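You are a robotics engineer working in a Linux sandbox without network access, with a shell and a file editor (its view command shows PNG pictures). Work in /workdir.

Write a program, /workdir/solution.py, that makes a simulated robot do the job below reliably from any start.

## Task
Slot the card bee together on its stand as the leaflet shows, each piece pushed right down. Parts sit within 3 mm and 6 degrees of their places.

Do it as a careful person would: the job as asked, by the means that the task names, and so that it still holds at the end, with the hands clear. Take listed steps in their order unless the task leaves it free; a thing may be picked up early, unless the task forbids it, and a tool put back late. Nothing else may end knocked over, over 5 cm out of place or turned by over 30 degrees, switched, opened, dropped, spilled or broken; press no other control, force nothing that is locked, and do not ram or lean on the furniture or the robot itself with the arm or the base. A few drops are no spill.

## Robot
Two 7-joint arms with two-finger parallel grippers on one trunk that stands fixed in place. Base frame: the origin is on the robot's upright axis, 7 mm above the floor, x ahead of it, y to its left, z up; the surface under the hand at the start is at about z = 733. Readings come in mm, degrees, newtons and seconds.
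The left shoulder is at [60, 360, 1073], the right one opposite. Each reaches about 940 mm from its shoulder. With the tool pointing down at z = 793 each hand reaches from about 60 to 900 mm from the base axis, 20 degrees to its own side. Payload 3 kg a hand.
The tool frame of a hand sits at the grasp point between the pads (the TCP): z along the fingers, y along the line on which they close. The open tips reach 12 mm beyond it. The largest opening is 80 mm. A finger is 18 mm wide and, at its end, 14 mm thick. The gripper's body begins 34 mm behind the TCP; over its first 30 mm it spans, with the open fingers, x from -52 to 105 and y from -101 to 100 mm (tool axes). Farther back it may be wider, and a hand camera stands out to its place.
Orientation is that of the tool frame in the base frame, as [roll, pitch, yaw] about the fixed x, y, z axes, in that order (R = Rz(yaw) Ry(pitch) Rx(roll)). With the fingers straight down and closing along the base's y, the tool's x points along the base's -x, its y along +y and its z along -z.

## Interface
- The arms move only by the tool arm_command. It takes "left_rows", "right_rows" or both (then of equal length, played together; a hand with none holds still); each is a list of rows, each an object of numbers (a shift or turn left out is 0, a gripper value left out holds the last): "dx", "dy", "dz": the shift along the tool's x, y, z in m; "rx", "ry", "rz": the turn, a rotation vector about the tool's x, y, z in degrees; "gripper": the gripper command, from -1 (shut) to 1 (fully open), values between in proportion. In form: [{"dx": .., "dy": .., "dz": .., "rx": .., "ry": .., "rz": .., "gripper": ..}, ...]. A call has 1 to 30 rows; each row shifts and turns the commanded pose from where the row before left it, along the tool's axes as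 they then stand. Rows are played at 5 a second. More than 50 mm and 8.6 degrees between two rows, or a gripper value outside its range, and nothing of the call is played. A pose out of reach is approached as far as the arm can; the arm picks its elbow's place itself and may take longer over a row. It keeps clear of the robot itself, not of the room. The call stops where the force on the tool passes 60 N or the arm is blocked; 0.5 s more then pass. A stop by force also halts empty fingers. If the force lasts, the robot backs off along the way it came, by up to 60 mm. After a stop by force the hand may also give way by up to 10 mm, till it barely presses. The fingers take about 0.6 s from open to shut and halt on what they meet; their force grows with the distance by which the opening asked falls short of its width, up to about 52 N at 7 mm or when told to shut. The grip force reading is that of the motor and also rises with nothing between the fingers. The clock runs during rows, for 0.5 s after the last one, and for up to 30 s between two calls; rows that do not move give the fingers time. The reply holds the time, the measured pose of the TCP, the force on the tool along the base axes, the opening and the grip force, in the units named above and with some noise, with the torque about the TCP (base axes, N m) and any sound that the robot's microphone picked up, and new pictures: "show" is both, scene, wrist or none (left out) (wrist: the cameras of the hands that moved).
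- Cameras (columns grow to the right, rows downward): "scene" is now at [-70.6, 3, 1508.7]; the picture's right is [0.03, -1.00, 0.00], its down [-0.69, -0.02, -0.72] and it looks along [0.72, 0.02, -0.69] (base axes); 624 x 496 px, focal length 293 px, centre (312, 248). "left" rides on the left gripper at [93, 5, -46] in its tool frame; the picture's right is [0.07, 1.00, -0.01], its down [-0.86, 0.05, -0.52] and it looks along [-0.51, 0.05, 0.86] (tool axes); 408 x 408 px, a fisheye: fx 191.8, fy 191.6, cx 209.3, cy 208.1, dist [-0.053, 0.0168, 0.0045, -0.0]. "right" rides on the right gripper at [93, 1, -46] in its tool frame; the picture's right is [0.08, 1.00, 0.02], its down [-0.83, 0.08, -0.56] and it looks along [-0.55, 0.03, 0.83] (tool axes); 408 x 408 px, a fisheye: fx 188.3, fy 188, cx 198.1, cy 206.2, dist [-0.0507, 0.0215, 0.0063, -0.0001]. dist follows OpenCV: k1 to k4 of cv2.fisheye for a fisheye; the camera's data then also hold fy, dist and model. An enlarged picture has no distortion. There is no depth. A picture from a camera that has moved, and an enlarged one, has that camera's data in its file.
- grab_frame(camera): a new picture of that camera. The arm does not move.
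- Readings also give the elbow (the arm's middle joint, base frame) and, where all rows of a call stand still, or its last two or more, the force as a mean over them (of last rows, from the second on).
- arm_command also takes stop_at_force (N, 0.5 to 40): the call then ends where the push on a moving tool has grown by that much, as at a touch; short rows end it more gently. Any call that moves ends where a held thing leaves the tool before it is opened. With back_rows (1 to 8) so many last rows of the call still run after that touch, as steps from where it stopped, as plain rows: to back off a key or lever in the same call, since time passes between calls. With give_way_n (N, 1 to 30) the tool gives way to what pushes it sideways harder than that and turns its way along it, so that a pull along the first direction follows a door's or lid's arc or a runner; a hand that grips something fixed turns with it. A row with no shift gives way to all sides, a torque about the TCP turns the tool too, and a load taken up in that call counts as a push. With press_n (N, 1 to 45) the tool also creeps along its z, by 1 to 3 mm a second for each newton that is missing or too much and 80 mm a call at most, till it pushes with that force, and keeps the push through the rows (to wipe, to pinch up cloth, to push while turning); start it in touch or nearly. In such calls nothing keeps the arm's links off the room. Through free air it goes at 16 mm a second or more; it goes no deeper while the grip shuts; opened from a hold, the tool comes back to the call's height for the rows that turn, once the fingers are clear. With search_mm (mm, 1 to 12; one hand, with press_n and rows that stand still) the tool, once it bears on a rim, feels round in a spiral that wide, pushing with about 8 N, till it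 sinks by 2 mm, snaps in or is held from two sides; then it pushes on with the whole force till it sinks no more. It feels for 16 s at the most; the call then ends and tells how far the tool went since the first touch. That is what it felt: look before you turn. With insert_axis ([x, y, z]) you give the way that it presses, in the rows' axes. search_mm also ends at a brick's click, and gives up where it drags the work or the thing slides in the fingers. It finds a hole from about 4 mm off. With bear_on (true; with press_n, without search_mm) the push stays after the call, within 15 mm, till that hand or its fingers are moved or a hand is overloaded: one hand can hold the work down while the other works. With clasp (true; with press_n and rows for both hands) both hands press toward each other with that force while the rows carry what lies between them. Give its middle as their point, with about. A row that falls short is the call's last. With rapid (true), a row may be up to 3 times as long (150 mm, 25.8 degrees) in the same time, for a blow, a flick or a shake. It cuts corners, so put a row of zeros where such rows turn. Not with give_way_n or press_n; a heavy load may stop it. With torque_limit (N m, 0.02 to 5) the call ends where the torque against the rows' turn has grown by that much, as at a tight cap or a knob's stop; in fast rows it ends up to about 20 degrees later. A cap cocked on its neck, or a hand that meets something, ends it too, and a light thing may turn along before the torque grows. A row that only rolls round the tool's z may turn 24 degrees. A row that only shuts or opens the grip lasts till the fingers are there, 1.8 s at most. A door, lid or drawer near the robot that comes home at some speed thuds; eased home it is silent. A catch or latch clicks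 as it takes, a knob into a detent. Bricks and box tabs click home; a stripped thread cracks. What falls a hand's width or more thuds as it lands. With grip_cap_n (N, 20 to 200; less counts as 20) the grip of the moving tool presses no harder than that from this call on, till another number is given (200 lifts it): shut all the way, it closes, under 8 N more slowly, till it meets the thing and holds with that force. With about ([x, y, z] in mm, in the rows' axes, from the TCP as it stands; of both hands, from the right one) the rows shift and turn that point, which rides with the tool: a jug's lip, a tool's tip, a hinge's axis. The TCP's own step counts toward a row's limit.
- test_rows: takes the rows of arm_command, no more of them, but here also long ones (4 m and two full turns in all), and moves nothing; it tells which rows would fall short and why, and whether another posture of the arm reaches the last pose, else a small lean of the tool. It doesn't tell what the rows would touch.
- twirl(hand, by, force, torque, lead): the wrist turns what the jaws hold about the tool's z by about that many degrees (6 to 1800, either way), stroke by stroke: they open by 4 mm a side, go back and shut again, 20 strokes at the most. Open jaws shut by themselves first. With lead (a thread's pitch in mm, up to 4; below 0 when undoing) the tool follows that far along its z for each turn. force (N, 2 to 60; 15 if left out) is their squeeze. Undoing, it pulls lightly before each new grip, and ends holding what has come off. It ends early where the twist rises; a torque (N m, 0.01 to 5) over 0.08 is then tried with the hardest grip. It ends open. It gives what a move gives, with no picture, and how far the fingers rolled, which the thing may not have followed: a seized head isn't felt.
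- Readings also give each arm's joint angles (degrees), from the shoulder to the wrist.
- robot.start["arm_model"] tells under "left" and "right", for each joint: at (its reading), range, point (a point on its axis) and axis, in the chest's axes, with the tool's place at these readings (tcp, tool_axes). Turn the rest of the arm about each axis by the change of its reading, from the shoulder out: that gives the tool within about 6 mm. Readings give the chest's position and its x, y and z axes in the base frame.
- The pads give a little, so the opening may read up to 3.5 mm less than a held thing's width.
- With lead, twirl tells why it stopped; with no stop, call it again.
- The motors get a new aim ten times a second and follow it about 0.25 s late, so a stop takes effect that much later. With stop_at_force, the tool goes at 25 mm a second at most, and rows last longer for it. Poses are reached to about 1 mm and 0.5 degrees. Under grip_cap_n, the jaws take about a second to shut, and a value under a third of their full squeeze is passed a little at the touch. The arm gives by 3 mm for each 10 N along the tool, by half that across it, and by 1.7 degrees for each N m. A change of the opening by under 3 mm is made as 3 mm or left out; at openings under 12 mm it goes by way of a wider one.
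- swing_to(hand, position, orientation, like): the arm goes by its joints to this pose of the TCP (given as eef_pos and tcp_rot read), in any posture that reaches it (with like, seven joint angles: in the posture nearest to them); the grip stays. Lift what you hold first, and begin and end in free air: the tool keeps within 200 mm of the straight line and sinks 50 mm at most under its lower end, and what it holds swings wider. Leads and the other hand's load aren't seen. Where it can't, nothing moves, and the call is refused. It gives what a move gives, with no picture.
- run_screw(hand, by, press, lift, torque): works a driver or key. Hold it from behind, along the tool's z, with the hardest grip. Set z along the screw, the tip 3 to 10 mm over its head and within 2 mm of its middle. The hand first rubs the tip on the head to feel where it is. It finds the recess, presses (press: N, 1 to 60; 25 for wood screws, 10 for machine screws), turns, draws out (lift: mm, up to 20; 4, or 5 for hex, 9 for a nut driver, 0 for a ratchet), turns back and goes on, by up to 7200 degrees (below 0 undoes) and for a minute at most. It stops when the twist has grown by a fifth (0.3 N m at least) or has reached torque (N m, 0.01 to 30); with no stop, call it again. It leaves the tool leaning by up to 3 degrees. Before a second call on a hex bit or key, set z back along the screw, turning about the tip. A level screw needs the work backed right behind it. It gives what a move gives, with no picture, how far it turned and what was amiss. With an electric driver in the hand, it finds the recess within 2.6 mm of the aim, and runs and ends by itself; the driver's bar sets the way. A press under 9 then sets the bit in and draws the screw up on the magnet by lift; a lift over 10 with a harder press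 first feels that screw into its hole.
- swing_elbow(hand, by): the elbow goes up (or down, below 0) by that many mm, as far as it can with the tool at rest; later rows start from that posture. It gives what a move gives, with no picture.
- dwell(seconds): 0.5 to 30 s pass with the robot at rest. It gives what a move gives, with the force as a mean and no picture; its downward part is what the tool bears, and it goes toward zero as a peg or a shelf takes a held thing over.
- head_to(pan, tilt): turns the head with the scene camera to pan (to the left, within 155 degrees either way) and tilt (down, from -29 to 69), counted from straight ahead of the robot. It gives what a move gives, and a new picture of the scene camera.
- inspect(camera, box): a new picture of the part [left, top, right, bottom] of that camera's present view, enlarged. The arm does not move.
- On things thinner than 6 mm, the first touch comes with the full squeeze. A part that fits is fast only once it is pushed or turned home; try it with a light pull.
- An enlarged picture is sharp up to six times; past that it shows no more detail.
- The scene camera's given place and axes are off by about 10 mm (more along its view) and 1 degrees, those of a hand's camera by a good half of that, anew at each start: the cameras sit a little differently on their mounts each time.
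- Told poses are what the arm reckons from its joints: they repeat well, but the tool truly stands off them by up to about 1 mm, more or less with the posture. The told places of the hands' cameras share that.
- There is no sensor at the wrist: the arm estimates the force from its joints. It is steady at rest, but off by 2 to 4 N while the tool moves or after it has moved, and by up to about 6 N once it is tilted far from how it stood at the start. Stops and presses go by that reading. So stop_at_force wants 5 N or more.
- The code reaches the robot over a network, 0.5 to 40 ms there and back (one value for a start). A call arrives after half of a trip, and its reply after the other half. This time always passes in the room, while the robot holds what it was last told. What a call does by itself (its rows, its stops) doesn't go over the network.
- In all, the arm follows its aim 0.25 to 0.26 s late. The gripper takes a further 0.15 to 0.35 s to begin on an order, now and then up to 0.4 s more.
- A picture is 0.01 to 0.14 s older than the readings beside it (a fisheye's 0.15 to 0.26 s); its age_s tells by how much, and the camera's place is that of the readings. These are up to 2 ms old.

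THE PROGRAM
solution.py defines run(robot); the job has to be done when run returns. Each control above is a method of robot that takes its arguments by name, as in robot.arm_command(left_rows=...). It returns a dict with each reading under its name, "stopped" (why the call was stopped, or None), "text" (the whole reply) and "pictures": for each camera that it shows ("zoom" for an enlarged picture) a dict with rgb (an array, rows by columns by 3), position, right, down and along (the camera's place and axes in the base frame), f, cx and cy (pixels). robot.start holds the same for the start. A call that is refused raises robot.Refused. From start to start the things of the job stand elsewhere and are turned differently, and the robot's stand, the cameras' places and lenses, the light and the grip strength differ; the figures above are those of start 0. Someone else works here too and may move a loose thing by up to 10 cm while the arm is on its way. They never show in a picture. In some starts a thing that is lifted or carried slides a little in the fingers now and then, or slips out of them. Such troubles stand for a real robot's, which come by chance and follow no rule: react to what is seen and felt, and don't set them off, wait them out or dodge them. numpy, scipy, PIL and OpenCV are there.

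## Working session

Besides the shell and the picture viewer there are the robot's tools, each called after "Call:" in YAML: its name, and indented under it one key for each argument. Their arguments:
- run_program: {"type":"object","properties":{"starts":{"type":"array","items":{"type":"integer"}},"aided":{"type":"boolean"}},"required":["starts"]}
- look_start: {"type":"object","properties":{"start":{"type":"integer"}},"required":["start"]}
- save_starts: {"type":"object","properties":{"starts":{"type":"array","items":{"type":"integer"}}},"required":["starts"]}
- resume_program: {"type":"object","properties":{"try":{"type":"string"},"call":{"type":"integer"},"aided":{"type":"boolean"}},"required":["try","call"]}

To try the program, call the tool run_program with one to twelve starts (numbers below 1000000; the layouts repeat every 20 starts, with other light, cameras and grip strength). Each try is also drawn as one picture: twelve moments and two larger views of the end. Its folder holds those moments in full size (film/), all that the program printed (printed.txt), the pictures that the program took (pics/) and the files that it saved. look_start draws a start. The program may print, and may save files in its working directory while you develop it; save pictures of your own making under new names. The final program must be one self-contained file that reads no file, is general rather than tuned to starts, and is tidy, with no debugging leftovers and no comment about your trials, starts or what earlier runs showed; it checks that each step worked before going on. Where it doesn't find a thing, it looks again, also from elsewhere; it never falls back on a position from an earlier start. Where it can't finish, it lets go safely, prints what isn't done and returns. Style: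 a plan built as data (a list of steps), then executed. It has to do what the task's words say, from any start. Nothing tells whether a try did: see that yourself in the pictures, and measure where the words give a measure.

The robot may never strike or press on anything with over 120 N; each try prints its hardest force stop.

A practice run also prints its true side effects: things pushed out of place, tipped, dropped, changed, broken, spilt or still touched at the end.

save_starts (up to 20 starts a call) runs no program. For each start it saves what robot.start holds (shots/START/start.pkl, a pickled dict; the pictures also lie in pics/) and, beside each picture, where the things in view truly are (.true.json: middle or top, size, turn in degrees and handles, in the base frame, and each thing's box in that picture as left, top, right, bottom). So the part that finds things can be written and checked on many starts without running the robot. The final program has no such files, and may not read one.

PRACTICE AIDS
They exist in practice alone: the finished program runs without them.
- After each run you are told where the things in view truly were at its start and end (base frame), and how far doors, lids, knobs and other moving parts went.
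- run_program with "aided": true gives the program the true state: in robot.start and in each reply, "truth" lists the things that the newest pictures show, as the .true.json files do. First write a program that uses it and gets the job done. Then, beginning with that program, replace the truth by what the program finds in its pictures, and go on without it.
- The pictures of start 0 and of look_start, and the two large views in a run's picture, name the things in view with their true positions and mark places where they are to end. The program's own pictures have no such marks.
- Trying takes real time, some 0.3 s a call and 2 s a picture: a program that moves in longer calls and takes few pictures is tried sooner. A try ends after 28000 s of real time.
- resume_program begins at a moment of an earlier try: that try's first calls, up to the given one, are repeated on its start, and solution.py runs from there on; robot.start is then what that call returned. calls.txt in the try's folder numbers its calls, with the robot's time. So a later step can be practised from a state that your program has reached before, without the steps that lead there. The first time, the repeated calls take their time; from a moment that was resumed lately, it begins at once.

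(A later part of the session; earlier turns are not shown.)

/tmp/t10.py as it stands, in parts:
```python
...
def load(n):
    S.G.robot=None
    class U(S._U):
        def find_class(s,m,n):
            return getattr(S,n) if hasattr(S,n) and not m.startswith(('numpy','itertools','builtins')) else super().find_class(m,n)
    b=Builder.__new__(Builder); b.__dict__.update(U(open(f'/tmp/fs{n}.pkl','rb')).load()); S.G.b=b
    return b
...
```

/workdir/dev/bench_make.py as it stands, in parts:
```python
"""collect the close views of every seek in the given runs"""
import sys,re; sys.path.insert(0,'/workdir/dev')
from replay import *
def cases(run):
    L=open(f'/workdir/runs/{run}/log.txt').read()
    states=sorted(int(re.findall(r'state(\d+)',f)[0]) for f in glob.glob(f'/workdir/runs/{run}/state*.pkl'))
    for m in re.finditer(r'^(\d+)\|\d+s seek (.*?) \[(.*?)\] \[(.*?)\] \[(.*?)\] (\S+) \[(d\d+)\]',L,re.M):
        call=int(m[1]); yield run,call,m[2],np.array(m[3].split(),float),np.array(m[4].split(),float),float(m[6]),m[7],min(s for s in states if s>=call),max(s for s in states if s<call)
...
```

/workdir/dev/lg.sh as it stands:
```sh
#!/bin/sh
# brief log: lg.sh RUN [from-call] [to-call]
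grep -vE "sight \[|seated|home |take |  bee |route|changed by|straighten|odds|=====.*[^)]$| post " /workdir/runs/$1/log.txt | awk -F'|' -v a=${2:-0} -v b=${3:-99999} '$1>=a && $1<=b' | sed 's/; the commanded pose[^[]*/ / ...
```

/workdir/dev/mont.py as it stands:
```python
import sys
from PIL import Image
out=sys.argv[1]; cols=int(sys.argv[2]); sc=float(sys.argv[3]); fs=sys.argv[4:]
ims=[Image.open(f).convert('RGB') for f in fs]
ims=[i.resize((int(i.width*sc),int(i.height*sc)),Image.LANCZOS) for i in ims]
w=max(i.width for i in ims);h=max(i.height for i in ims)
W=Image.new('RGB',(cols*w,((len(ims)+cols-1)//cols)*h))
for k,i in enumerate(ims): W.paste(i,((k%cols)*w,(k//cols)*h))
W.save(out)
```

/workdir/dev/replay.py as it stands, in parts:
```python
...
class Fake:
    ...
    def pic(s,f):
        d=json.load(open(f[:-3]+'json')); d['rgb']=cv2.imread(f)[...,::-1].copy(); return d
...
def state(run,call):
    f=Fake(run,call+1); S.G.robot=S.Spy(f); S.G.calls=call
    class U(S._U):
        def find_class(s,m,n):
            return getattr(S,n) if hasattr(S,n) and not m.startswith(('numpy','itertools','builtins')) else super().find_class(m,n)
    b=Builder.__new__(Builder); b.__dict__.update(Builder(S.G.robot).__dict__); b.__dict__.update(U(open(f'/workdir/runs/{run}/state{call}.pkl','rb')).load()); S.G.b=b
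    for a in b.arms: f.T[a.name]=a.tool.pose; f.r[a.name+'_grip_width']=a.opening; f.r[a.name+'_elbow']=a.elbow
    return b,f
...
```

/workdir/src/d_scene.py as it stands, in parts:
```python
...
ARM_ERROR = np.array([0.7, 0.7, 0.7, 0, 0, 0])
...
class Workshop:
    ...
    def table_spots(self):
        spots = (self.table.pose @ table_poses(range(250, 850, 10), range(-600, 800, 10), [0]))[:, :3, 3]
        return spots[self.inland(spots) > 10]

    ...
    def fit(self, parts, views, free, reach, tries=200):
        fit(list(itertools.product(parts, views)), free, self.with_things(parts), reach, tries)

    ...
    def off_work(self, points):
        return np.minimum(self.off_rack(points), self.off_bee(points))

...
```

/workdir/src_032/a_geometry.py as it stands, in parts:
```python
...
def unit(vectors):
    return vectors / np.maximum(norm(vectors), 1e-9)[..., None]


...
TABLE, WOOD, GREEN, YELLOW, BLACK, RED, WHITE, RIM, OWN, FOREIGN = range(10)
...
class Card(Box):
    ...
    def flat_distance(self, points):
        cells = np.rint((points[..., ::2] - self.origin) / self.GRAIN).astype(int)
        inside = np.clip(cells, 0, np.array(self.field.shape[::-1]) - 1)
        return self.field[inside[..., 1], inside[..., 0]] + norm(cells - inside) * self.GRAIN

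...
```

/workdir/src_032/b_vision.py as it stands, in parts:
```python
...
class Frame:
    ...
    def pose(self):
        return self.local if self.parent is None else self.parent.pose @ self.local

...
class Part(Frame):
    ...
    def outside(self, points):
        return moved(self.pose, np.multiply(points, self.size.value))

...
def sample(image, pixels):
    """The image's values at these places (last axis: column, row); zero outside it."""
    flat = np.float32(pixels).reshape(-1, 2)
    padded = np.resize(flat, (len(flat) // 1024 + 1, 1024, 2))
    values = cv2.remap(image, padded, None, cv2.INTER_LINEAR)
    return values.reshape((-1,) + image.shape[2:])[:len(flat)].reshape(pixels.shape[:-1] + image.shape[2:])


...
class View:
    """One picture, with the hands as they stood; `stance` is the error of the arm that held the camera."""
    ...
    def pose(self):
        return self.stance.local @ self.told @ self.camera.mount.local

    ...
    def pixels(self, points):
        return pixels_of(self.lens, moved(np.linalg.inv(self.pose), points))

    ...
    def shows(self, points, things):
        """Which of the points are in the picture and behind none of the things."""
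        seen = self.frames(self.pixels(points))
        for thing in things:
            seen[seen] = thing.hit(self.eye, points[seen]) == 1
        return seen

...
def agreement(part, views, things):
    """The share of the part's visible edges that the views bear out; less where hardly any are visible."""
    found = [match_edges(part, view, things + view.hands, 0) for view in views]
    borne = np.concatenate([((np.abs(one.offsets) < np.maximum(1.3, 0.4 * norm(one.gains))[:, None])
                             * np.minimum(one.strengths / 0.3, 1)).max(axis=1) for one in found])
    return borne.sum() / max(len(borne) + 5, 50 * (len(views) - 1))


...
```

```bash
cd /workdir && grep -n "===== far wing" runs/033_start408/log.txt | head -1; awk -F'|' '$1>=335' runs/033_start408/log.txt | grep -v "  bee " | sed 's/; the commanded pose[^[]*/ /; s/  */ /g' | cut -c1-210 | head -60
```

```text
81:338|706s ===== far wing 
338|706s inspected [d032]
338|706s ===== far wing 
346|714s take wing [-0.3 0. 0.1 0.9 0.5 0.7] [-0.3 0.3 0.4 0.3 -0. -0. ] [0.3 0.2 0.2] [1.04, 0.71] 1 [d033]
348|718s route [[677.0, 172.0, 100.0], [703.0, 269.0, 100.0], [521.0, 314.0, 100.0], [443.0, 38.0, 100.0], [494.0, -61.0, 100.0], [579.0, -162.0, 185.0], [493.0, -215.0, 218.0]]
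354|762s sight [ 0.1 -0.5 -0. 0. 0. -0. ] [ 1.9 -0.1 -1.5 -0.3 -0.2 -0. ] [-0. 0. 0. -0.1 0.2 0.1] [-0. 0.3 -0.4] [0.94, 0.96, 1.07, 1.04] [d034]
359|774s sight [ 0.5 -0.2 0. 0. 0. -0.1] [-18.6 0.2 39.7 -0.1 -19. -0.4] [-0. -0. 0. 0. -0.1 -0. ] [-0.3 -0.6 0.3] [0.95, 0.9, 0.13, 0.8] [d035]
359|774s TROUBLE the wing is not where it should be
359|774s ===== far wing (recover)
375|835s refind stand [ 473.7 -211.1 735.1] [0.89, 0.89, 0.96, 0.95, 0.95, 0.93, 0.9, 0.89] [d036]
375|835s ===== far wing 
378|847s post [ 1.3 0.1 -1. ] 0.79135126 [d037]
378|847s route [[445.0, 443.0, 257.0], [397.0, -47.0, 173.0], [483.0, -194.0, 173.0]]
384|887s sight [ 5.9 0.5 -0. 0. 0. -1.2] [ 15.3 -0. 35.7 0.2 -50.2 0.1] [ 0.1 0. 0.1 -0.1 0.3 -0.5] [ 0.1 0.1 -0.6] [0.95, 0.94, 0.37, 0.74] [d038]
384|887s TROUBLE the wing is not where it should be
384|887s ===== far wing (recover)
401|963s refind stand [ 476.9 -215.9 735.1] [0.81, 0.88, 0.94, 0.94, 0.94, 0.95, 0.93, 0.93] [d039]
401|963s ===== far wing 
404|975s post [ 1. -0.2 -0.1] 0.7997605 [d040]
404|975s route None
410|1019s sight [ 0.9 0.5 -0.2 0. 0. 0.7] [15.5 0.1 18.1 -0.1 32.5 -0.1] [-0.2 0. 0.4 -0. -0.1 0.4] [ 1.5 -0.5 -0.7] [0.92, 0.7, 0.11, 0.36] [d041]
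410|1019s TROUBLE the wing is not where it should be
410|1019s ===== far wing (recover)
416|1066s REFUSED swing_to it found no way there; nothing moved
417|1066s straighten left [-109.7, 81.2, 106.1, 147.0, -71.5, 91.3, 38.6] [-109.7, 81.2, 106.1, 147.0, -71.5, 91.3, 38.6]
428|1101s refind stand [ 478.6 -218.2 734.9] [0.63, 0.89, 0.93, 0.95, 0.92, 0.95, 0.96, 0.91] [d042]
428|1102s ===== far wing 
431|1117s post [ 2.5 1.1 -1.7] 0.49346048 [d043]
431|1117s TROUBLE the stand is not where it was
431|1117s ===== far wing (recover)
444|1161s refind stand [ 478.3 -217.8 734.9] [0.61, 0.86, 0.95, 0.95, 0.92, 0.93, 0.95, 0.9] [d044]
444|1161s ===== far wing 
447|1176s post [ 2.3 0.9 -1.5] 0.51286596 [d045]
447|1176s route None
450|1216s TROUBLE the left arm fell short of its aim
450|1216s ===== far wing (recover)
456|1284s ! arm_command {} left joints allow a turn about the tool's z of: [250.0, -120.0] heard: thud [444.6, 442.9, 970.8] [0.3, -1.2, 0.5] 2.7
457|1302s straighten left [-113.9, 69.0, 106.4, 148.3, -65.4, 80.6, 35.3] [-20.5, -18.1, 8.8, 154.4, 4.2, 43.4, -15.3]
468|1340s refind stand [ 479.3 -197.6 734.9] [0.92, 0.0, 0.01, 0.0, 0.0, 0.0, 0.01, 0.01] [d046]
468|1340s ===== body into the stand 
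469|1351s ! arm_command {} right hand out of reach, approached as far as the arm can: row 9 (row 9: joint 2, 4 at its end (1 is at the shoulder); short by 39.0 mm and 5.0 degrees) right joints allow a turn abou
469|1351s REFUSED swing_to it found no way there; nothing moved
470|1351s straighten right [28.6, -98.6, -62.6, 173.7, -58.9, 82.5, -7.9] [28.6, -98.6, -62.6, 173.7, -58.9, 82.5, -7.9]
470|1351s TROUBLE the right arm did not get to its aim
470|1351s ===== body into the stand (recover)
473|1369s straighten right [64.7, -56.5, -82.3, 126.3, -58.4, 76.5, 9.3] [-25.9, -1.2, -4.7, 131.3, -0.1, 49.8, -30.6]
484|1408s refind stand [ 479.5 -198. 734.9] [0.94] [d047]
484|1408s ===== body into the stand 
485|1419s ! arm_command {} right hand out of reach, approached as far as the arm can: row 9 (row 9: joint 2, 4 at its end (1 is at the shoulder); short by 25.0 mm and 3.0 degrees) right joints allow a turn abou
485|1419s REFUSED swing_to it found no way there; nothing moved
486|1419s straighten right [-83.3, -98.6, 50.3, 173.9, 71.0, 110.0, -105.4] [-83.3, -98.6, 50.3, 173.9, 71.0, 110.0, -105.4]
486|1419s TROUBLE the right arm did not get to its aim
486|1419s ===== body into the stand (recover)
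489|1437s straighten right [-128.9, -71.8, 78.6, 125.0, 68.4, 88.5, -75.6] [-34.1, -1.1, 3.5, 131.1, 0.1, 50.1, -30.6]
500|1480s refind stand [ 479.6 -197.6 734.9] [0.94] [d048]
500|1480s ===== body into the stand 
501|1493s ! arm_command {} right hand out of reach, approached as far as the arm can: row 9 (row 9: joint 2, 4 at its end (1 is at the shoulder); short by 21.0 mm and 3.0 degrees) right joints allow a turn abou
501|1493s REFUSED swing_to it found no way there; nothing moved
502|1493s straighten right [-83.1, -98.9, 49.3, 173.9, 70.1, 110.7, -105.2] [-83.1, -98.9, 49.3, 173.9, 70.1, 110.7, -105.2]
502|1493s TROUBLE the right arm did not get to its aim
502|1493s ===== body into the stand (recover)
```

```bash
cd /workdir && R=runs/033_start408; python dev/mont.py /tmp/m.jpg 2 0.5 $R/d034.jpg $R/d035.jpg $R/d038.jpg $R/d041.jpg $R/d043.jpg $R/d045.jpg; sed -n 352,362p $R/calls.txt | cut -c1-200
```

```text
352 504.4 s inspect
353 505.1 s arm_command
354 505.1 s inspect
355 506.3 s arm_command
356 508.4 s arm_command
357 508.4 s inspect
358 509.2 s arm_command
359 509.2 s inspect
360 510.8 s arm_command
361 513.5 s arm_command
362 514.4 s arm_command
```

View /tmp/m.jpg

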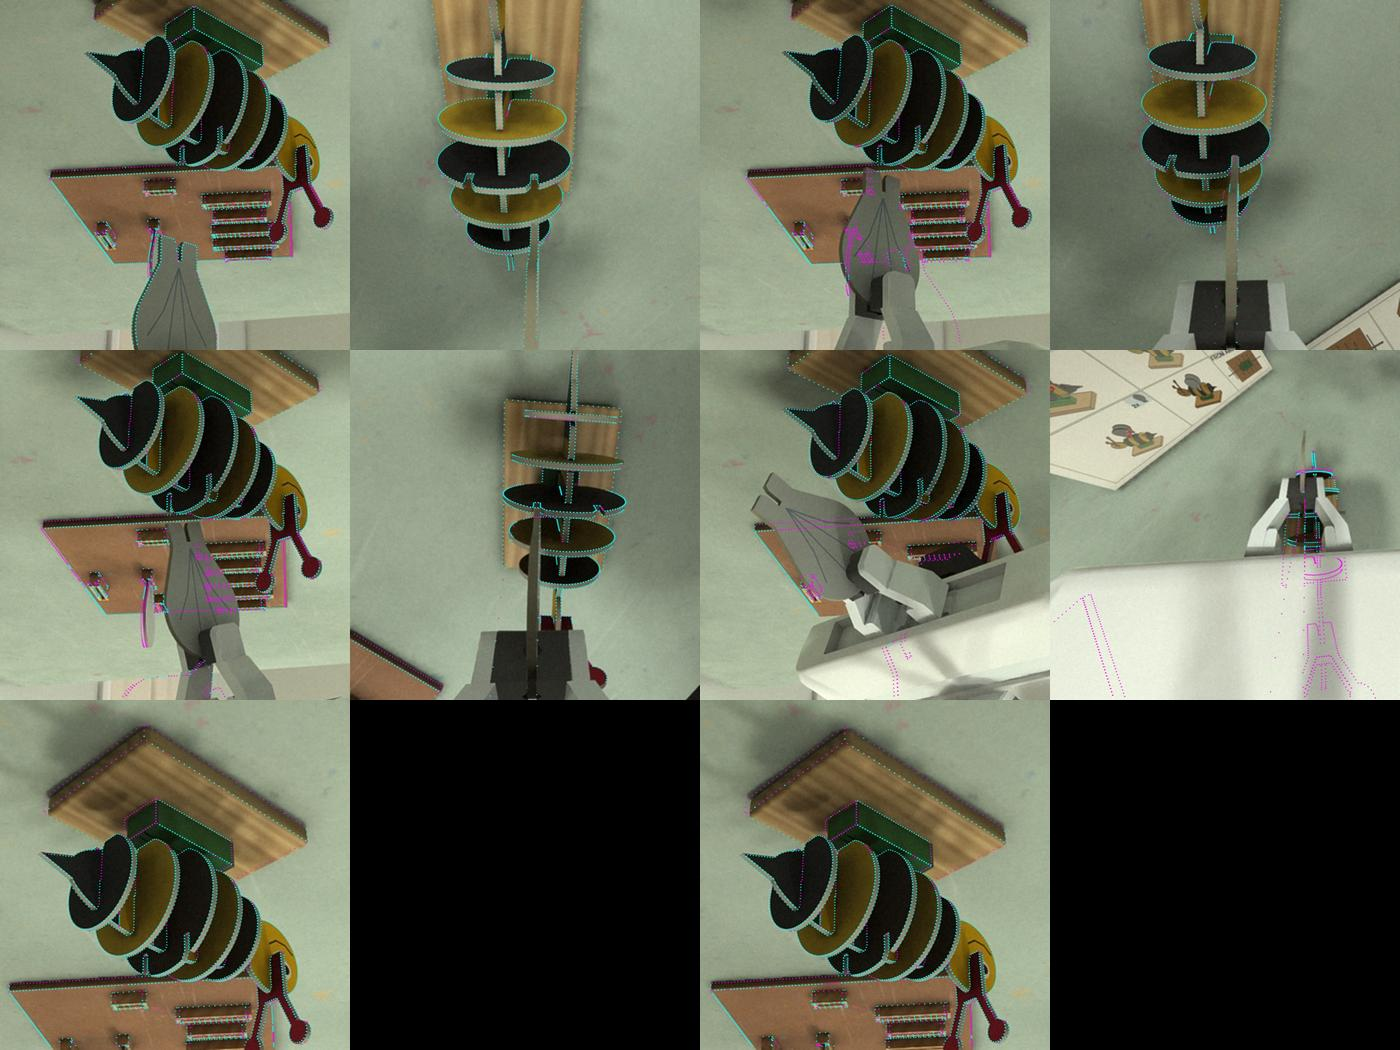

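```bash
cd /workdir && R=runs/033_start415; awk '/===== feelers/{f=1} f' $R/log.txt | grep -v "  bee " | sed 's/; the commanded pose[^[]*/ /; s/  */ /g' | cut -c1-210 | head -24; echo; sh dev/lg.sh 033_start417 | awk '/check the whole/{f=1} f' | head -12;  grep " post " runs/033_start417/log.txt
```

```text
270|540s ===== feelers onto the head 
278|549s take feeler piece [ 0.6 -0.5 -0.1 -0.4 -0.1 0.6] [-0.2 -0.3 -0.5 -0.3 -0.2 0.2] [-0.2 0. -0.2] [0.75, 0.86] 0 [d027]
280|553s route [[729.0, -6.0, 85.0], [684.0, -95.0, 85.0], [588.0, -127.0, 110.0], [475.0, -117.0, 188.0]]
286|608s sight [ 1.2 3.8 -0. 0. 0. -0. ] [-0.8 -0.3 -0. -0.2 -0.7 -0. ] [-0. -0. -0. -0. -0. 0.2] [0.4 0.1 1.1] [0.01, 0.01, 0.63, 0.39] [d028]
286|608s TROUBLE the body is not where it should be
286|608s ===== feelers onto the head (recover)
292|659s straighten left [44.3, -50.6, -72.0, 147.2, -53.6, 66.1, 10.5] [-33.3, -15.2, 4.2, 151.4, 1.3, 43.6, -30.3]
303|686s TROUBLE the stand was not found again
303|686s ===== feelers onto the head (recover)
314|713s refind stand [ 678.2 -263.7 737.2] [0.52, 0.81, 0.9, 0.93, 0.94, 0.04, 0.87] [d029]
314|713s ===== front small disc 
317|721s post [0.1 0.6 0.4] 0.285666 [d030]
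317|721s TROUBLE the stand is not where it was
317|721s ===== front small disc (recover)
330|752s refind stand [ 677.9 -263.9 737.2] [0.51, 0.8, 0.89, 0.92, 0.93, 0.88] [d031]
330|752s ===== front small disc 
333|760s post [ 1.5 1.2 -3.1] 0.29283687 [d032]
333|760s TROUBLE the stand is not where it was
333|760s ===== front small disc (recover)
346|787s refind stand [ 678.3 -263.9 737.2] [0.53, 0.81, 0.88, 0.91, 0.93, 0.88] [d033]
346|787s ===== front small disc 
349|793s post [1.2 1.1 0.1] 0.28307265 [d034]
349|793s TROUBLE the stand is not where it was
349|793s ===== front small disc (recover)

530|1035s ===== check the whole bee (recover)
544|1051s refind stand [ 582.7 -109.8 733.3] [0.61, 0.91, 1.01, 0.86, 0.96, 0.85, 0.95, 0.96, 0.9, 0.95] [d049]
554|1063s refind rack [754.6 84.9 733.3] [0.88] [d050]
557|1066s TROUBLE the stand is not where it was
557|1066s ===== check the whole bee (recover)
570|1081s refind stand [ 583.4 -109.5 733.3] [0.62, 0.99, 1.05, 0.84, 0.93, 0.85, 0.96, 0.96, 0.92, 0.95] [d052]
581|1094s refind rack [754.5 84.9 733.3] [0.88] [d053]
591|1105s inspected [d055]
596|1111s END k 1.031 z 733.3 slab [433.6 762.3 733.3] -7.0 cpu 90
84|285s post [-0.4  0.8 -0.8] 0.873262 [d003]
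385|749s post [-0.1  1.8 -0. ] 0.76167834 [d033]
530|1035s post [-2.2  0.4  3.6] 0.12399096552279974 [d048]
557|1066s post [ 0.3  1.2 -1.1] 0.4652788 [d051]
584|1097s post [ 0.4  1.  -0.7] 0.591559 [d054]
```

```bash
cd /workdir && R=runs/033_start415; S=runs/033_start417; python dev/mont.py /tmp/m.jpg 1 0.5 $R/d028.jpg $R/d029.jpg $S/d049.jpg;  python dev/mont.py /tmp/m2.jpg 3 0.5 $R/d030.jpg $S/d048.jpg $S/d051.jpg; python -c "
import cv2,numpy as np
a,b=cv2.imread('/tmp/m.jpg'),cv2.imread('/tmp/m2.jpg');w=max(a.shape[1],b.shape[1])
cv2.imwrite('/tmp/m.jpg',np.vstack([np.pad(x,((0,0),(0,w-x.shape[1]),(0,0))) for x in (a,b)]))"
```

```text
(no output)
```

View /tmp/m.jpg

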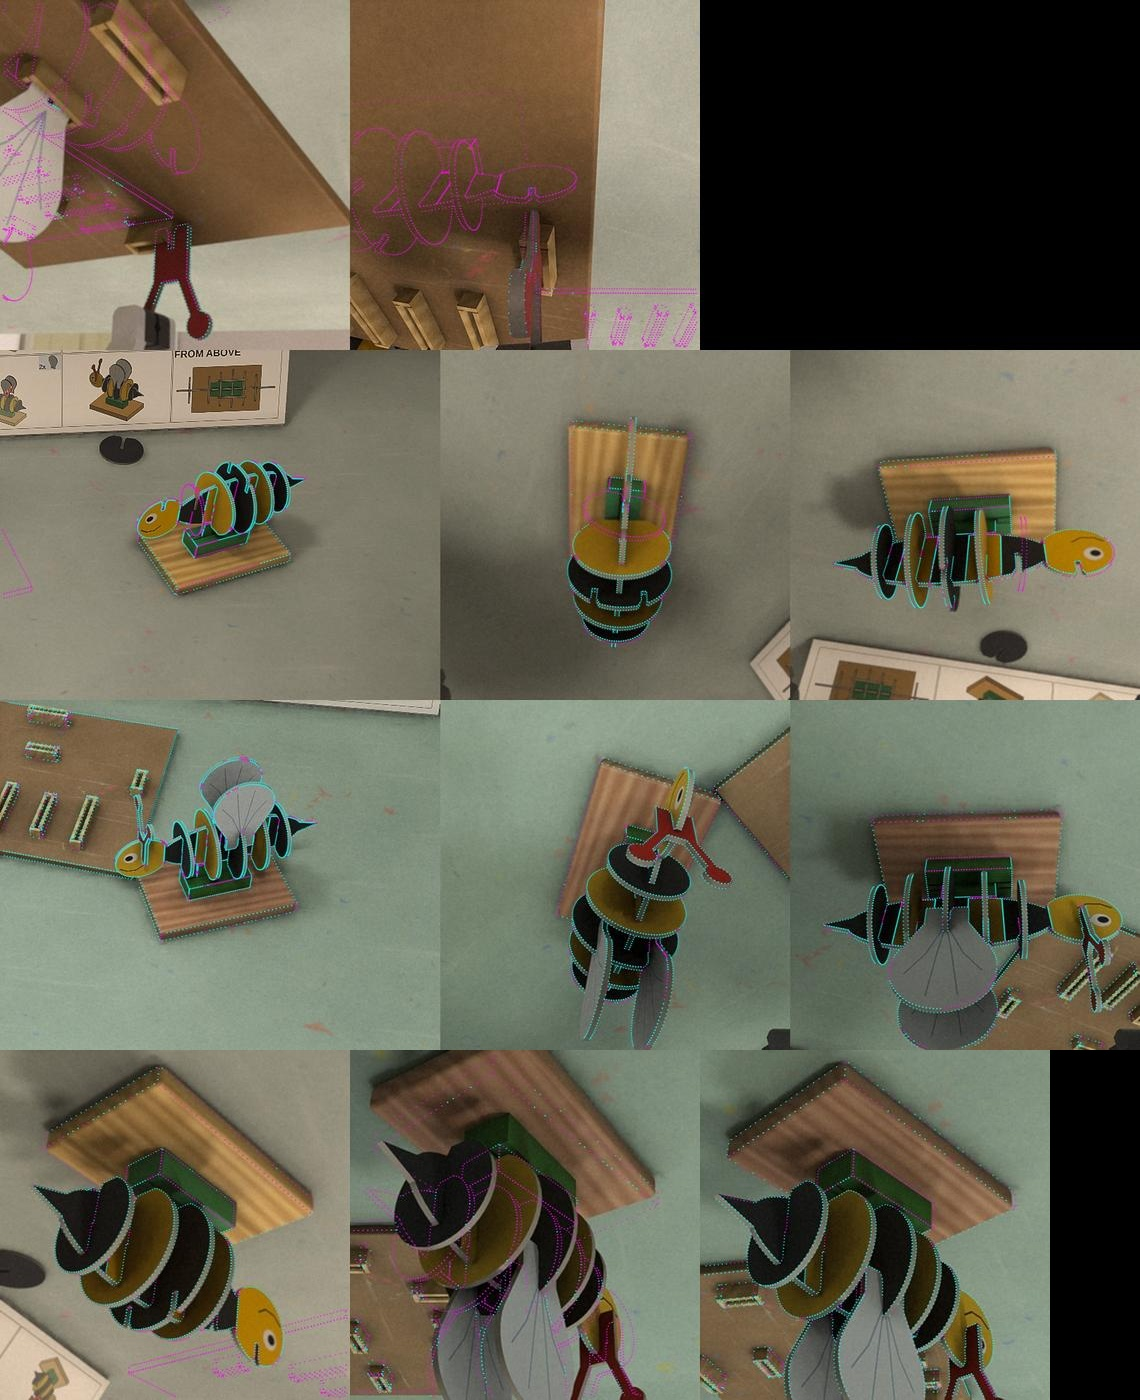

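```bash
cd /workdir && R=runs/033_start415; sed -n 272,290p $R/calls.txt | cut -c1-100 | tr '\n' ';'; ls $R/film | tr '\n' ' '; grep -h "END k" $R/log.txt; sh dev/lg.sh 033_start417 280 530 | head -30; python dev/mont.py /tmp/m.jpg 1 0.8 $R/d027.jpg
```

```text
272 381.7 s arm_command;273 382.8 s arm_command;274 383.6 s arm_command;275 383.6 s inspect;276 385.5 s arm_command;277 386.2 s arm_command;278 386.2 s inspect;279 388.7 s arm_command;280 389.8 s arm_command;281 391.2 s arm_command;282 397.8 s arm_command;283 400.7 s arm_command;284 400.7 s inspect;285 401.5 s arm_command;286 401.5 s inspect;287 403.1 s arm_command;288 406.5 s arm_command;289 407.4 s arm_command;290 409.6 s arm_command;00_0s.png 01_19s.png 02_48s.png 03_95s.png 04_123s.png 05_157s.png 06_209s.png 07_262s.png 08_327s.png 09_407s.png 10_506s.png 11_617s.png 439|978s END k 0.985 z 737.7 slab [272.3 705.5 737.7] 2.2 cpu 68
301|640s sink [ 0.1 -1. 3. -0. -0.3 -0.2]
324|672s ! arm_command {} left joints allow a turn about the tool's z of: [290, -100.0] stopped in row 8 (left hand): the held thing left the tool [643.4, 84.1, 821.4] [-0.2, 1.8, 
324|672s TROUBLE the left arm was stopped on its way
324|672s ===== feelers onto the head (recover)
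345|694s refind stand [591.2 -81.1 733.7] [0.92, 0.87, 0.96, 0.92, 0.94, 0.94, 0.9] [d029]
355|704s refind rack [697.8 270.4 733. ] [0.87, 0.94, 0.96] [d030]
371|728s seek feeler piece [344. 32. 736.3] [352.5 32.7 692.6] [0.91, -0.1, 0.41] 0.10127268433570862 [d031]
382|744s seek feeler piece [656. 112. 744.3] [656.7 112.5 764.2] [-0.22, 0.98, 0.01] 0.9347924590110779 [d032]
414|805s sink [-0.1 0.3 1.7 -0.4 0.2 0.2]
432|832s inspected [d038]
456|897s sink [-0.6 0.3 2.4 0. 0.5 0.2]
493|972s sink [ 0.2 -0.3 2.8 -0.2 -0.2 0.1]
512|1010s stroke left [591. 291.1 755.1] 166 10 76 -1.0 [-0.6 0.2 -5.3] [-0.6 1.2 8.3]
527|1032s refind rack [754.9 84.4 733.3] [0.88] [d047]
530|1035s TROUBLE the stand is not where it was
530|1035s ===== check the whole bee (recover)
```

View /tmp/m.jpg

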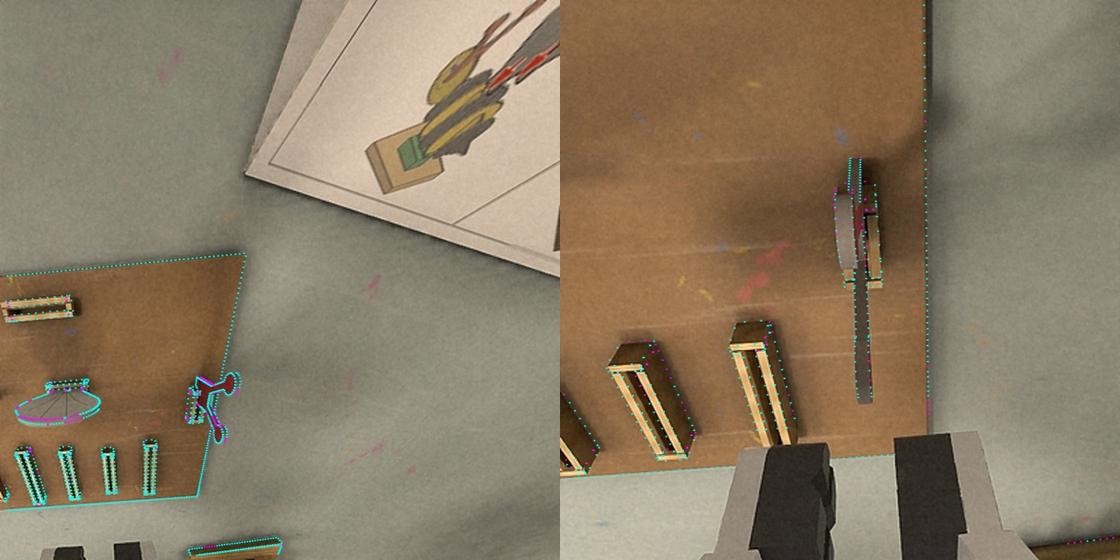

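```bash
cd /workdir && R=runs/033_start414; awk '/===== front yellow/{f=1} f' $R/log.txt | grep -vE "  bee |odds|refind rack|=====|post" | sed 's/; the commanded pose[^[]*/ /; s/  */ /g' | cut -c1-190 | head -22; grep -h "seated" $R/log.txt | head -2 | cut -c1-150
```

```text
516|985s straighten left [-19.6, 48.6, 52.8, 77.2, -26.0, 79.0, -139.4] [3.3, 37.3, 17.3, 77.9, 0.2, 75.5, -152.8]
519|987s take0 yellow disc [ 0.4 -0. 1. 0.2 0. 0.7] 0.04136113659234507 [d040]
519|987s TROUBLE the yellow disc is not where it was
538|1007s refind stand [ 560.1 -110.2 747.3] [0.8, 0.89, 0.94] [d041]
562|1042s seek yellow disc [704. 208. 750.2] [675.6 223.5 710.7] [0.27, -0.95, 0.14] 0.02154000252485275 [d043]
571|1063s seek yellow disc [528. -48. 838.2] [689.5 227.5 689.2] [0.33, -0.91, 0.27] 0.0076915439218282694 [d044]
574|1074s straighten left [-24.4, 7.8, 45.9, 125.5, -7.7, 49.5, 66.5] [24.6, 5.3, -3.9, 125.8, 0.8, 48.8, 60.2]
581|1087s seek yellow disc [640. 232. 766.2] [692.8 226. 742.4] [0.15, -0.99, 0.07] 0.18502382040023804 [d045]
592|1101s take yellow disc [ 0.3 -0.4 -0. 0.3 0. 0.6] [-0.1 0.7 -0.1 -0.1 0. -0.1] [-0. 0.6 -0.4] [0.92, 0.81] 1 [d047]
595|1104s route [[653.0, 162.0, 87.0], [663.0, 52.0, 87.0], [542.0, -106.0, 188.0]]
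600|1114s sight [-0.1 -0.2 0.1 0. 0. -0.1] [ 0.9 0.1 -0.4 0.1 -0.5 -0.1] [-0.2 -0.1 -0.1 -0.2 -0. 0. ] [-0.7 -0.2 -0.2] [0.91, 0.92, 0.87, 0.7] [d048]
605|1121s sight [ 0. 0. -0.1 0. 0. -0. ] [-0.4 0.2 1.1 0. 0.2 0.1] [-0. 0.1 -0.1 -0. -0. -0. ] [ 0.3 0.4 -0.3] [0.89, 0.91, 0.81, 0.77] [d049]
608|1130s sink [-0.3 0.1 2.1 -0.2 0.1 0.2]
609|1132s home True [ 0. -0.4 0.6 -0.2 -0. -0.3] [0.5 0.8 5.9] 2.0
615|1138s seated [-0.2 0.1 0.1 0.1 -1.4 -0.2] False [0.81, 0.54, 0.89, 0.9] [d050]
615|1138s TROUBLE the yellow disc is not in its place
623|1147s straighten left [22.9, -2.0, -53.3, 131.2, -2.2, 50.1, -28.9] [-22.6, -1.2, -7.9, 131.2, -0.5, 50.0, -30.1]
634|1158s refind stand [ 560.5 -110.8 747.2] [0.76, 0.78, 0.89] [d051]
656|1192s seek yellow disc [ 576. -104. 814.2] [ 585.7 -106. 791.9] [0.5, -0.87, 0.05] 0.1949584691200493 [d053]
665|1215s seek yellow disc [512. -80. 894.2] [ 555.5 -100.8 821. ] [0.42, -0.91, 0.0] 0.912946343421936 [d054]
676|1239s seek yellow disc [720. 160. 750.2] [735.1 137.2 749. ] [-0.03, 0.13, 0.99] 0.09699057198695081 [d055]
687|1264s seek yellow disc [656. 224. 758.2] [546.4 -88.2 744.3] [0.09, -0.96, 0.28] 0.0 [d056]
307|681s seated [ 0.3  0.2  0.6 -0.   0.3 -0.2] False [0.8, 0.87] [d020]
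513|980s seated [-0.  -0.  -0.1  0.1 -0.3 -0.6] False [0.84, 0.9, 0.91] [d039]
```

```bash
cd /workdir && R=runs/033_start414; python dev/mont.py /tmp/m.jpg 1 0.5 $R/d040.jpg $R/d045.jpg $R/d050.jpg; grep -h "survey\|refind rack" $R/log.txt | head -4 | cut -c1-170;  grep -h "seated\|TROUBLE" $R/log.txt | tail -14 | cut -c1-120
```

```text
44|133s survey [0.85, 0.95, 0.95, 0.95, 0.81, 0.74, 0.82, 0.88, 0.83, 0.92] [d001]
69|268s refind rack [717.7 240.  747.2] [0.85, 0.93, 0.99, 0.82, 0.75, 0.83, 0.92, 0.89, 0.93] [d002]
128|356s refind rack [717.6 239.7 748. ] [0.88, 0.95, 0.97, 0.75, 0.82, 0.91, 0.9, 0.94] [d006]
349|732s refind rack [717.6 239.8 747.2] [0.87, 0.98, 0.97, 0.75, 0.82, 0.9, 0.96] [d023]
519|987s TROUBLE the yellow disc is not where it was
615|1138s seated [-0.2  0.1  0.1  0.1 -1.4 -0.2] False [0.81, 0.54, 0.89, 0.9] [d050]
615|1138s TROUBLE the yellow disc is not in its place
705|1300s seated [ 0.1  0.  -0.   0.1  5.1 -0.5] False [0.81, 0.86, 0.87, 0.55] [d059]
705|1300s TROUBLE the yellow disc is not in its place
773|1409s seated [ 0.1 -0.  -0.  -0.   2.7 -0.5] False [0.79, 0.84, 0.88, 0.53] [d066]
773|1409s TROUBLE the yellow disc is not in its place
853|1547s seated [ 0.1 -0.   0.  -0.   3.2 -0.6] False [0.8, 0.84, 0.89, 0.53] [d074]
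853|1547s TROUBLE the yellow disc is not in its place
908|1636s seated [-0.2  0.1  0.   0.2 -0.  -0.2] False [0.83, 0.89, 0.9, 0.54] [d080]
908|1636s TROUBLE the yellow disc is not in its place
971|1748s seated [ 0.  -0.1 -0.  -0.1  2.1 -0.5] False [0.81, 0.85, 0.87, 0.54] [d087]
971|1748s TROUBLE the yellow disc is not in its place
1048|1883s TROUBLE the yellow disc is not where it was
```

View /tmp/m.jpg

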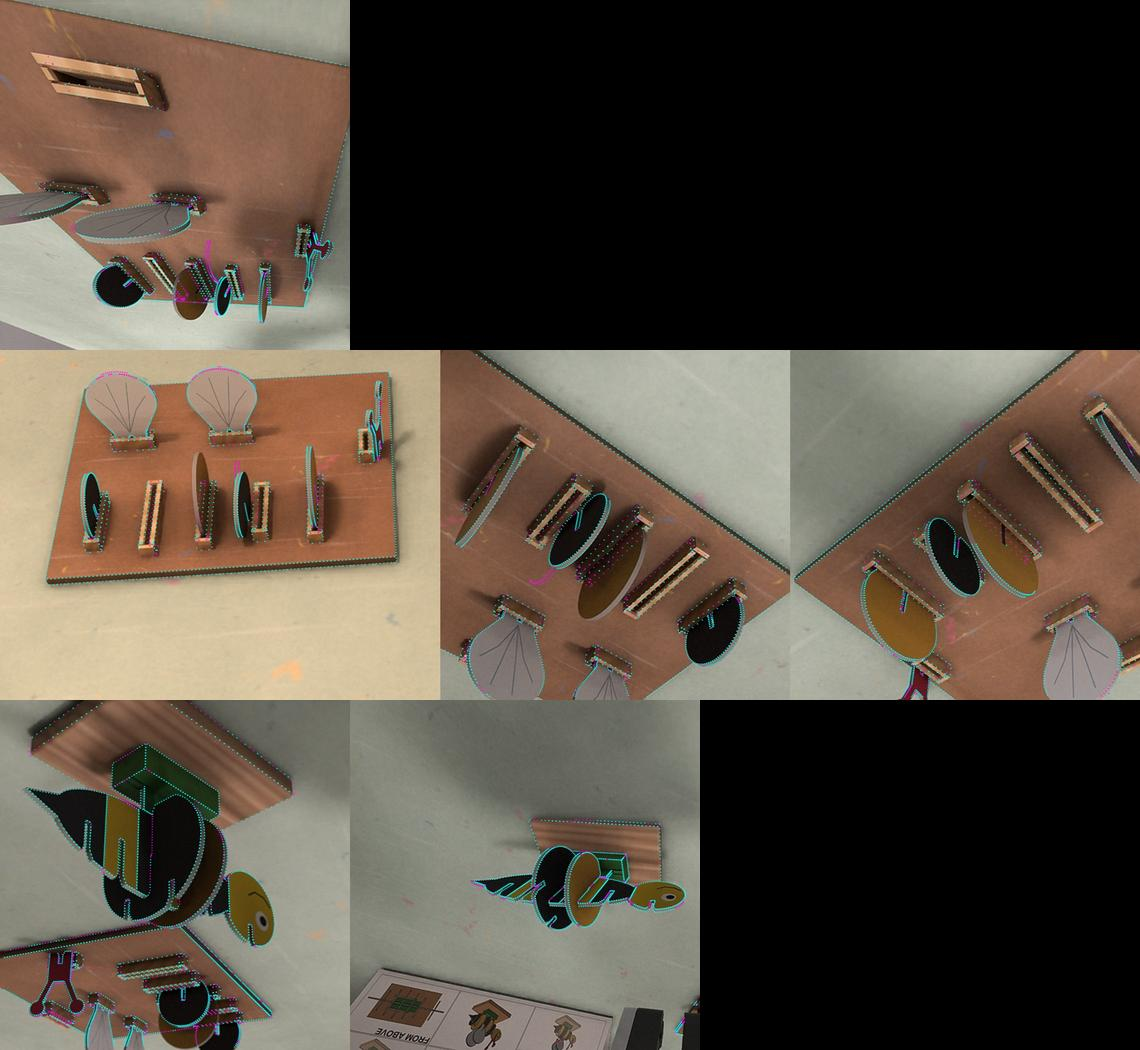

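```bash
cd /workdir && cat dev/replay.py; ls runs/033_start414 | grep -v "^d0\|^state" | tr '\n' ' '; df -h /workdir | tail -1; free -g | head -2
```

```text
"""offline: kinematic fake robot that hands out a run's zoom pictures in order"""
import sys, glob, json, pickle, os
sys.path.insert(0,'/workdir')
import solution as S
from solution import *
class Fake:
    class Refused(Exception): pass
    def __init__(s, run, first=0, arms=None):
        n=int(run.split('start')[1].split('_')[0]); s.dir=f'/workdir/runs/{run}/pics'
        f=f'/workdir/shots/{n}/start.pkl'
        s.start=pickle.load(open(f if os.path.exists(f) else f'/workdir/runs/{run}/start.pkl','rb'))
        s.r={k:v for k,v in s.start.items() if k!='pictures'}
        s.T={h:shift(*s.r[h+'_eef_pos'])@turn('xyz',s.r[h+'_tcp_rot']) for h in ('left','right')}
        s.seek(first)
    def seek(s,first):
        n=sum('inspect' in l for l in open(s.dir+'/../calls.txt').readlines()[:max(first-1,0)])
        s.files=sorted(glob.glob(s.dir+'/*_zoom.png'),key=lambda f:int(os.path.basename(f).split('_')[0]))[n:]
    def pic(s,f):
        d=json.load(open(f[:-3]+'json')); d['rgb']=cv2.imread(f)[...,::-1].copy(); return d
    def reply(s,**k):
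        for h,T in s.T.items():
            s.r[h+'_eef_pos']=T[:3,3].tolist(); s.r[h+'_tcp_rot']=Rotation.from_matrix(T[:3,:3]).as_euler('xyz',degrees=True).tolist()
        return dict(s.r,stopped=None,text='',**k)
    def arm_command(s,**k):
        for h in s.T:
            for r in k.get(h+'_rows',[]):
                s.T[h]=s.T[h]@poses_from([r.get(a,0)*m for a,m in zip(('dx','dy','dz','rx','ry','rz'),(1000,1000,1000,1,1,1))])
                if 'gripper' in r: s.r[h+'_grip_width']=max(2.5,(r['gripper']+1)*40)
        return s.reply()
    def test_rows(s,**k): return s.reply()
    def head_to(s,**k): return s.reply(pictures={'scene':s.pic(sorted(glob.glob(s.dir+'/*_scene.png'))[1])})
    def inspect(s,**k): return s.reply(pictures={'zoom':s.pic(s.files.pop(0))})
def state(run,call):
    f=Fake(run,call+1); S.G.robot=S.Spy(f); S.G.calls=call
    class U(S._U):
        def find_class(s,m,n):
            return getattr(S,n) if hasattr(S,n) and not m.startswith(('numpy','itertools','builtins')) else super().find_class(m,n)
    b=Builder.__new__(Builder); b.__dict__.update(Builder(S.G.robot).__dict__); b.__dict__.update(U(open(f'/workdir/runs/{run}/state{call}.pkl','rb')).load()); S.G.b=b
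    for a in b.arms: f.T[a.name]=a.tool.pose; f.r[a.name+'_grip_width']=a.opening; f.r[a.name+'_elbow']=a.elbow
    return b,f
os.makedirs('/workdir/tmp',exist_ok=True); os.chdir('/workdir/tmp'); S.G.log=sys.stdout
calls.txt film film.png log.txt pics printed.txt solution.py start.pkl /dev/vda        252G  8.3G   73G  11% /
               total        used        free      shared  buff/cache   available
Mem:               3           0           3           0           0           3
```

```bash
cd /workdir && cat > dev/col_make.py <<'E'
"""labelled tints from recorded runs"""
import sys; sys.path.insert(0,'/workdir/dev')
from replay import *
def geo(part,view,things):
    c=view.colours; view.colours=np.ones_like(c)
    try: return agreement(part,[view],things)
    finally: view.colours=c
for run in sys.argv[1:]:
    calls=sorted(int(os.path.basename(f)[5:-4]) for f in glob.glob(f'/workdir/runs/{run}/state*.pkl'))[1:]
    lines=open(f'/workdir/runs/{run}/calls.txt').readlines()
    nums=[int(l.split()[0]) for l in lines if 'inspect' in l]
    files=sorted(glob.glob(f'/workdir/runs/{run}/pics/*_zoom.png'),key=lambda f:int(os.path.basename(f).split('_')[0]))
    out=[]
    try:
      for c0,c1 in zip([0]+calls,calls):
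        b,f=state(run,c0 or c1); e,_=state(run,c1)
        pairs=list(zip([b.rack,b.stand]+b.pieces,[e.rack,e.stand]+e.pieces))
        for n,fn in zip(nums,files):
            if not c0<n<=c1: continue
            p=f.pic(fn)
            pos=np.array(p['position'])
            w=e if n>(c0+c1)/2 else b
            if pos[2]>1400: who=None
            else: who='hand'
            cams=[w.cameras[None]] if who is None else [w.cameras[a] for a in w.arms]
            best=None
            for ci,cam in enumerate(cams):
                cam=copy.deepcopy(cam)
                v=View(p,cam,[],w.things,w.table_spots())
                fit([(t,v) for t in w.things],{v.stance:ARM_ERROR},w.things,2,1)
                g=[geo(t,v,w.things) for t in w.things]
                if best is None or sum(x**4 for x in g)>best[0]: best=(sum(x**4 for x in g),v,g,ci if who else 2)
            _,v,g,ci=best
            if max(g)<0.8: continue
            r_,g_,b_=cv2.split(np.log(v.image)); tints=cv2.merge([r_-g_,g_-b_,g_])-np.float32(v.camera.table_tint)
            sp=w.table_spots(); sp=sp[(sp[:,0]<780)&(w.off_work(sp)<120)]; sp=sp[v.shows(sp,w.things)]
            if len(sp)>20: out.append((n,ci,'table',TABLE,v.camera.table_tint,sample(tints,v.pixels(sp[::len(sp)//60+1]))))
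            for t,gg in zip(w.things,g):
                if gg<0.8: continue
                F=t.shape.faces; P,N=t.outside(F.points),F.normals@t.pose[:3,:3].T
                ok=(unit(v.eye-P)*N).sum(1)>0.3
                if t in w.pieces: ok&=t.shape.solids[0].flat_distance(F.points)<-2.5
                ok[ok]=v.shows(P[ok]+.3*N[ok],w.things)
                for col in np.unique(F.colours):
                    Q=P[ok&(F.colours==col)]
                    if len(Q)>=12: out.append((n,ci,t.shape.name,int(col),v.camera.table_tint,sample(tints,v.pixels(Q[::len(Q)//60+1]))))
    except Exception as x: print(run,repr(x))
    pickle.dump(out,open(f'/workdir/tmp/col_{run}.pkl','wb')); print(run,len(out),end='; ',flush=True)
E
export OMP_NUM_THREADS=1; ls runs | awk '$0>="019"' | while read r; do [ -f runs/$r/state0.pkl ] && echo $r; done > /tmp/rl; wc -l < /tmp/rl; time (timeout 570 xargs -a /tmp/rl -P2 -n2 python dev/col_make.py)
```

```text
36
019_start41 709; 019_start45 745; 019_start43 622; 019_start47 964; 021_start101 1345; 021_start105 577; 021_start103 528; 021_start107 730; 021_start108 848; 030_start209 755; 030_start211 508; 021_start110 1103; 030_start212 953; 030_start214 627; 030_start215 1490; 032_start300 620; 030_start216 605; 032_start301 640; 032_start302 670; 032_start303 700; 032_start304 1058; 032_start306 815; 032_start305 734; 032_start307 551; 032_start318 571; 033_start408 802; 032_start319 667; 
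real	9m30.008s
user	17m54.456s
sys	0m5.758s
```

```bash
cd /workdir && export OMP_NUM_THREADS=1; pkill -f col_make; for r in $(cat /tmp/rl); do [ -f tmp/col_$r.pkl ] || echo $r; done > /tmp/rl2; timeout 560 xargs -a /tmp/rl2 -P2 -n1 python dev/col_make.py; cat > dev/col_plot.py <<'E'
import pickle,glob,numpy as np,cv2
D=[(f[-12:-4],)+x for f in sorted(glob.glob('/workdir/tmp/col_*.pkl')) for x in pickle.load(open(f,'rb'))]
cols={0:(160,160,160),1:(30,90,160),2:(0,170,0),3:(0,210,230),4:(0,0,0),5:(0,0,255),6:(255,80,200)}
def panel(i,j,xr,yr,which=cols):
    im=np.full((560,560,3),255,np.uint8)
    px=lambda x,y:(int((x-xr[0])/(xr[1]-xr[0])*560),int(560-(y-yr[0])/(yr[1]-yr[0])*560))
    st=0.5 if xr[1]-xr[0]>1 else 0.1; sy=0.5 if yr[1]-yr[0]>1 else 0.1
    for x in np.arange(-3,3,st): cv2.line(im,px(x,yr[0]),px(x,yr[1]),(225,)*3); cv2.putText(im,f'{x:.1f}',(px(x,0)[0],555),0,.4,(0,0,0))
    for y in np.arange(-3,3,sy): cv2.line(im,px(xr[0],y),px(xr[1],y),(225,)*3); cv2.putText(im,f'{y:.1f}',(0,px(0,y)[1]),0,.4,(0,0,0))
    for k in np.random.permutation(len(D)):
        d=D[k]
        if d[4] in which: m=np.median(d[6],0); cv2.circle(im,px(m[i],m[j]),1,cols[d[4]],-1)
    return im
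cv2.imwrite('/tmp/m.png',np.vstack([np.hstack([panel(0,1,(-1,1.6),(-.4,2.4)),panel(1,2,(-.4,2.4),(-2.5,.6))]),np.hstack([panel(0,1,(-.2,.4),(-.25,.35),(0,1,6)),panel(0,2,(-.2,.4),(-2.5,.6))])]))
E
python dev/col_plot.py
```

```text
033_start409 663; 033_start410 766; 033_start411 541; 033_start412 643; 033_start413 574; 033_start415 622; 033_start414 1483; 033_start416 561; 033_start417 811; 
```

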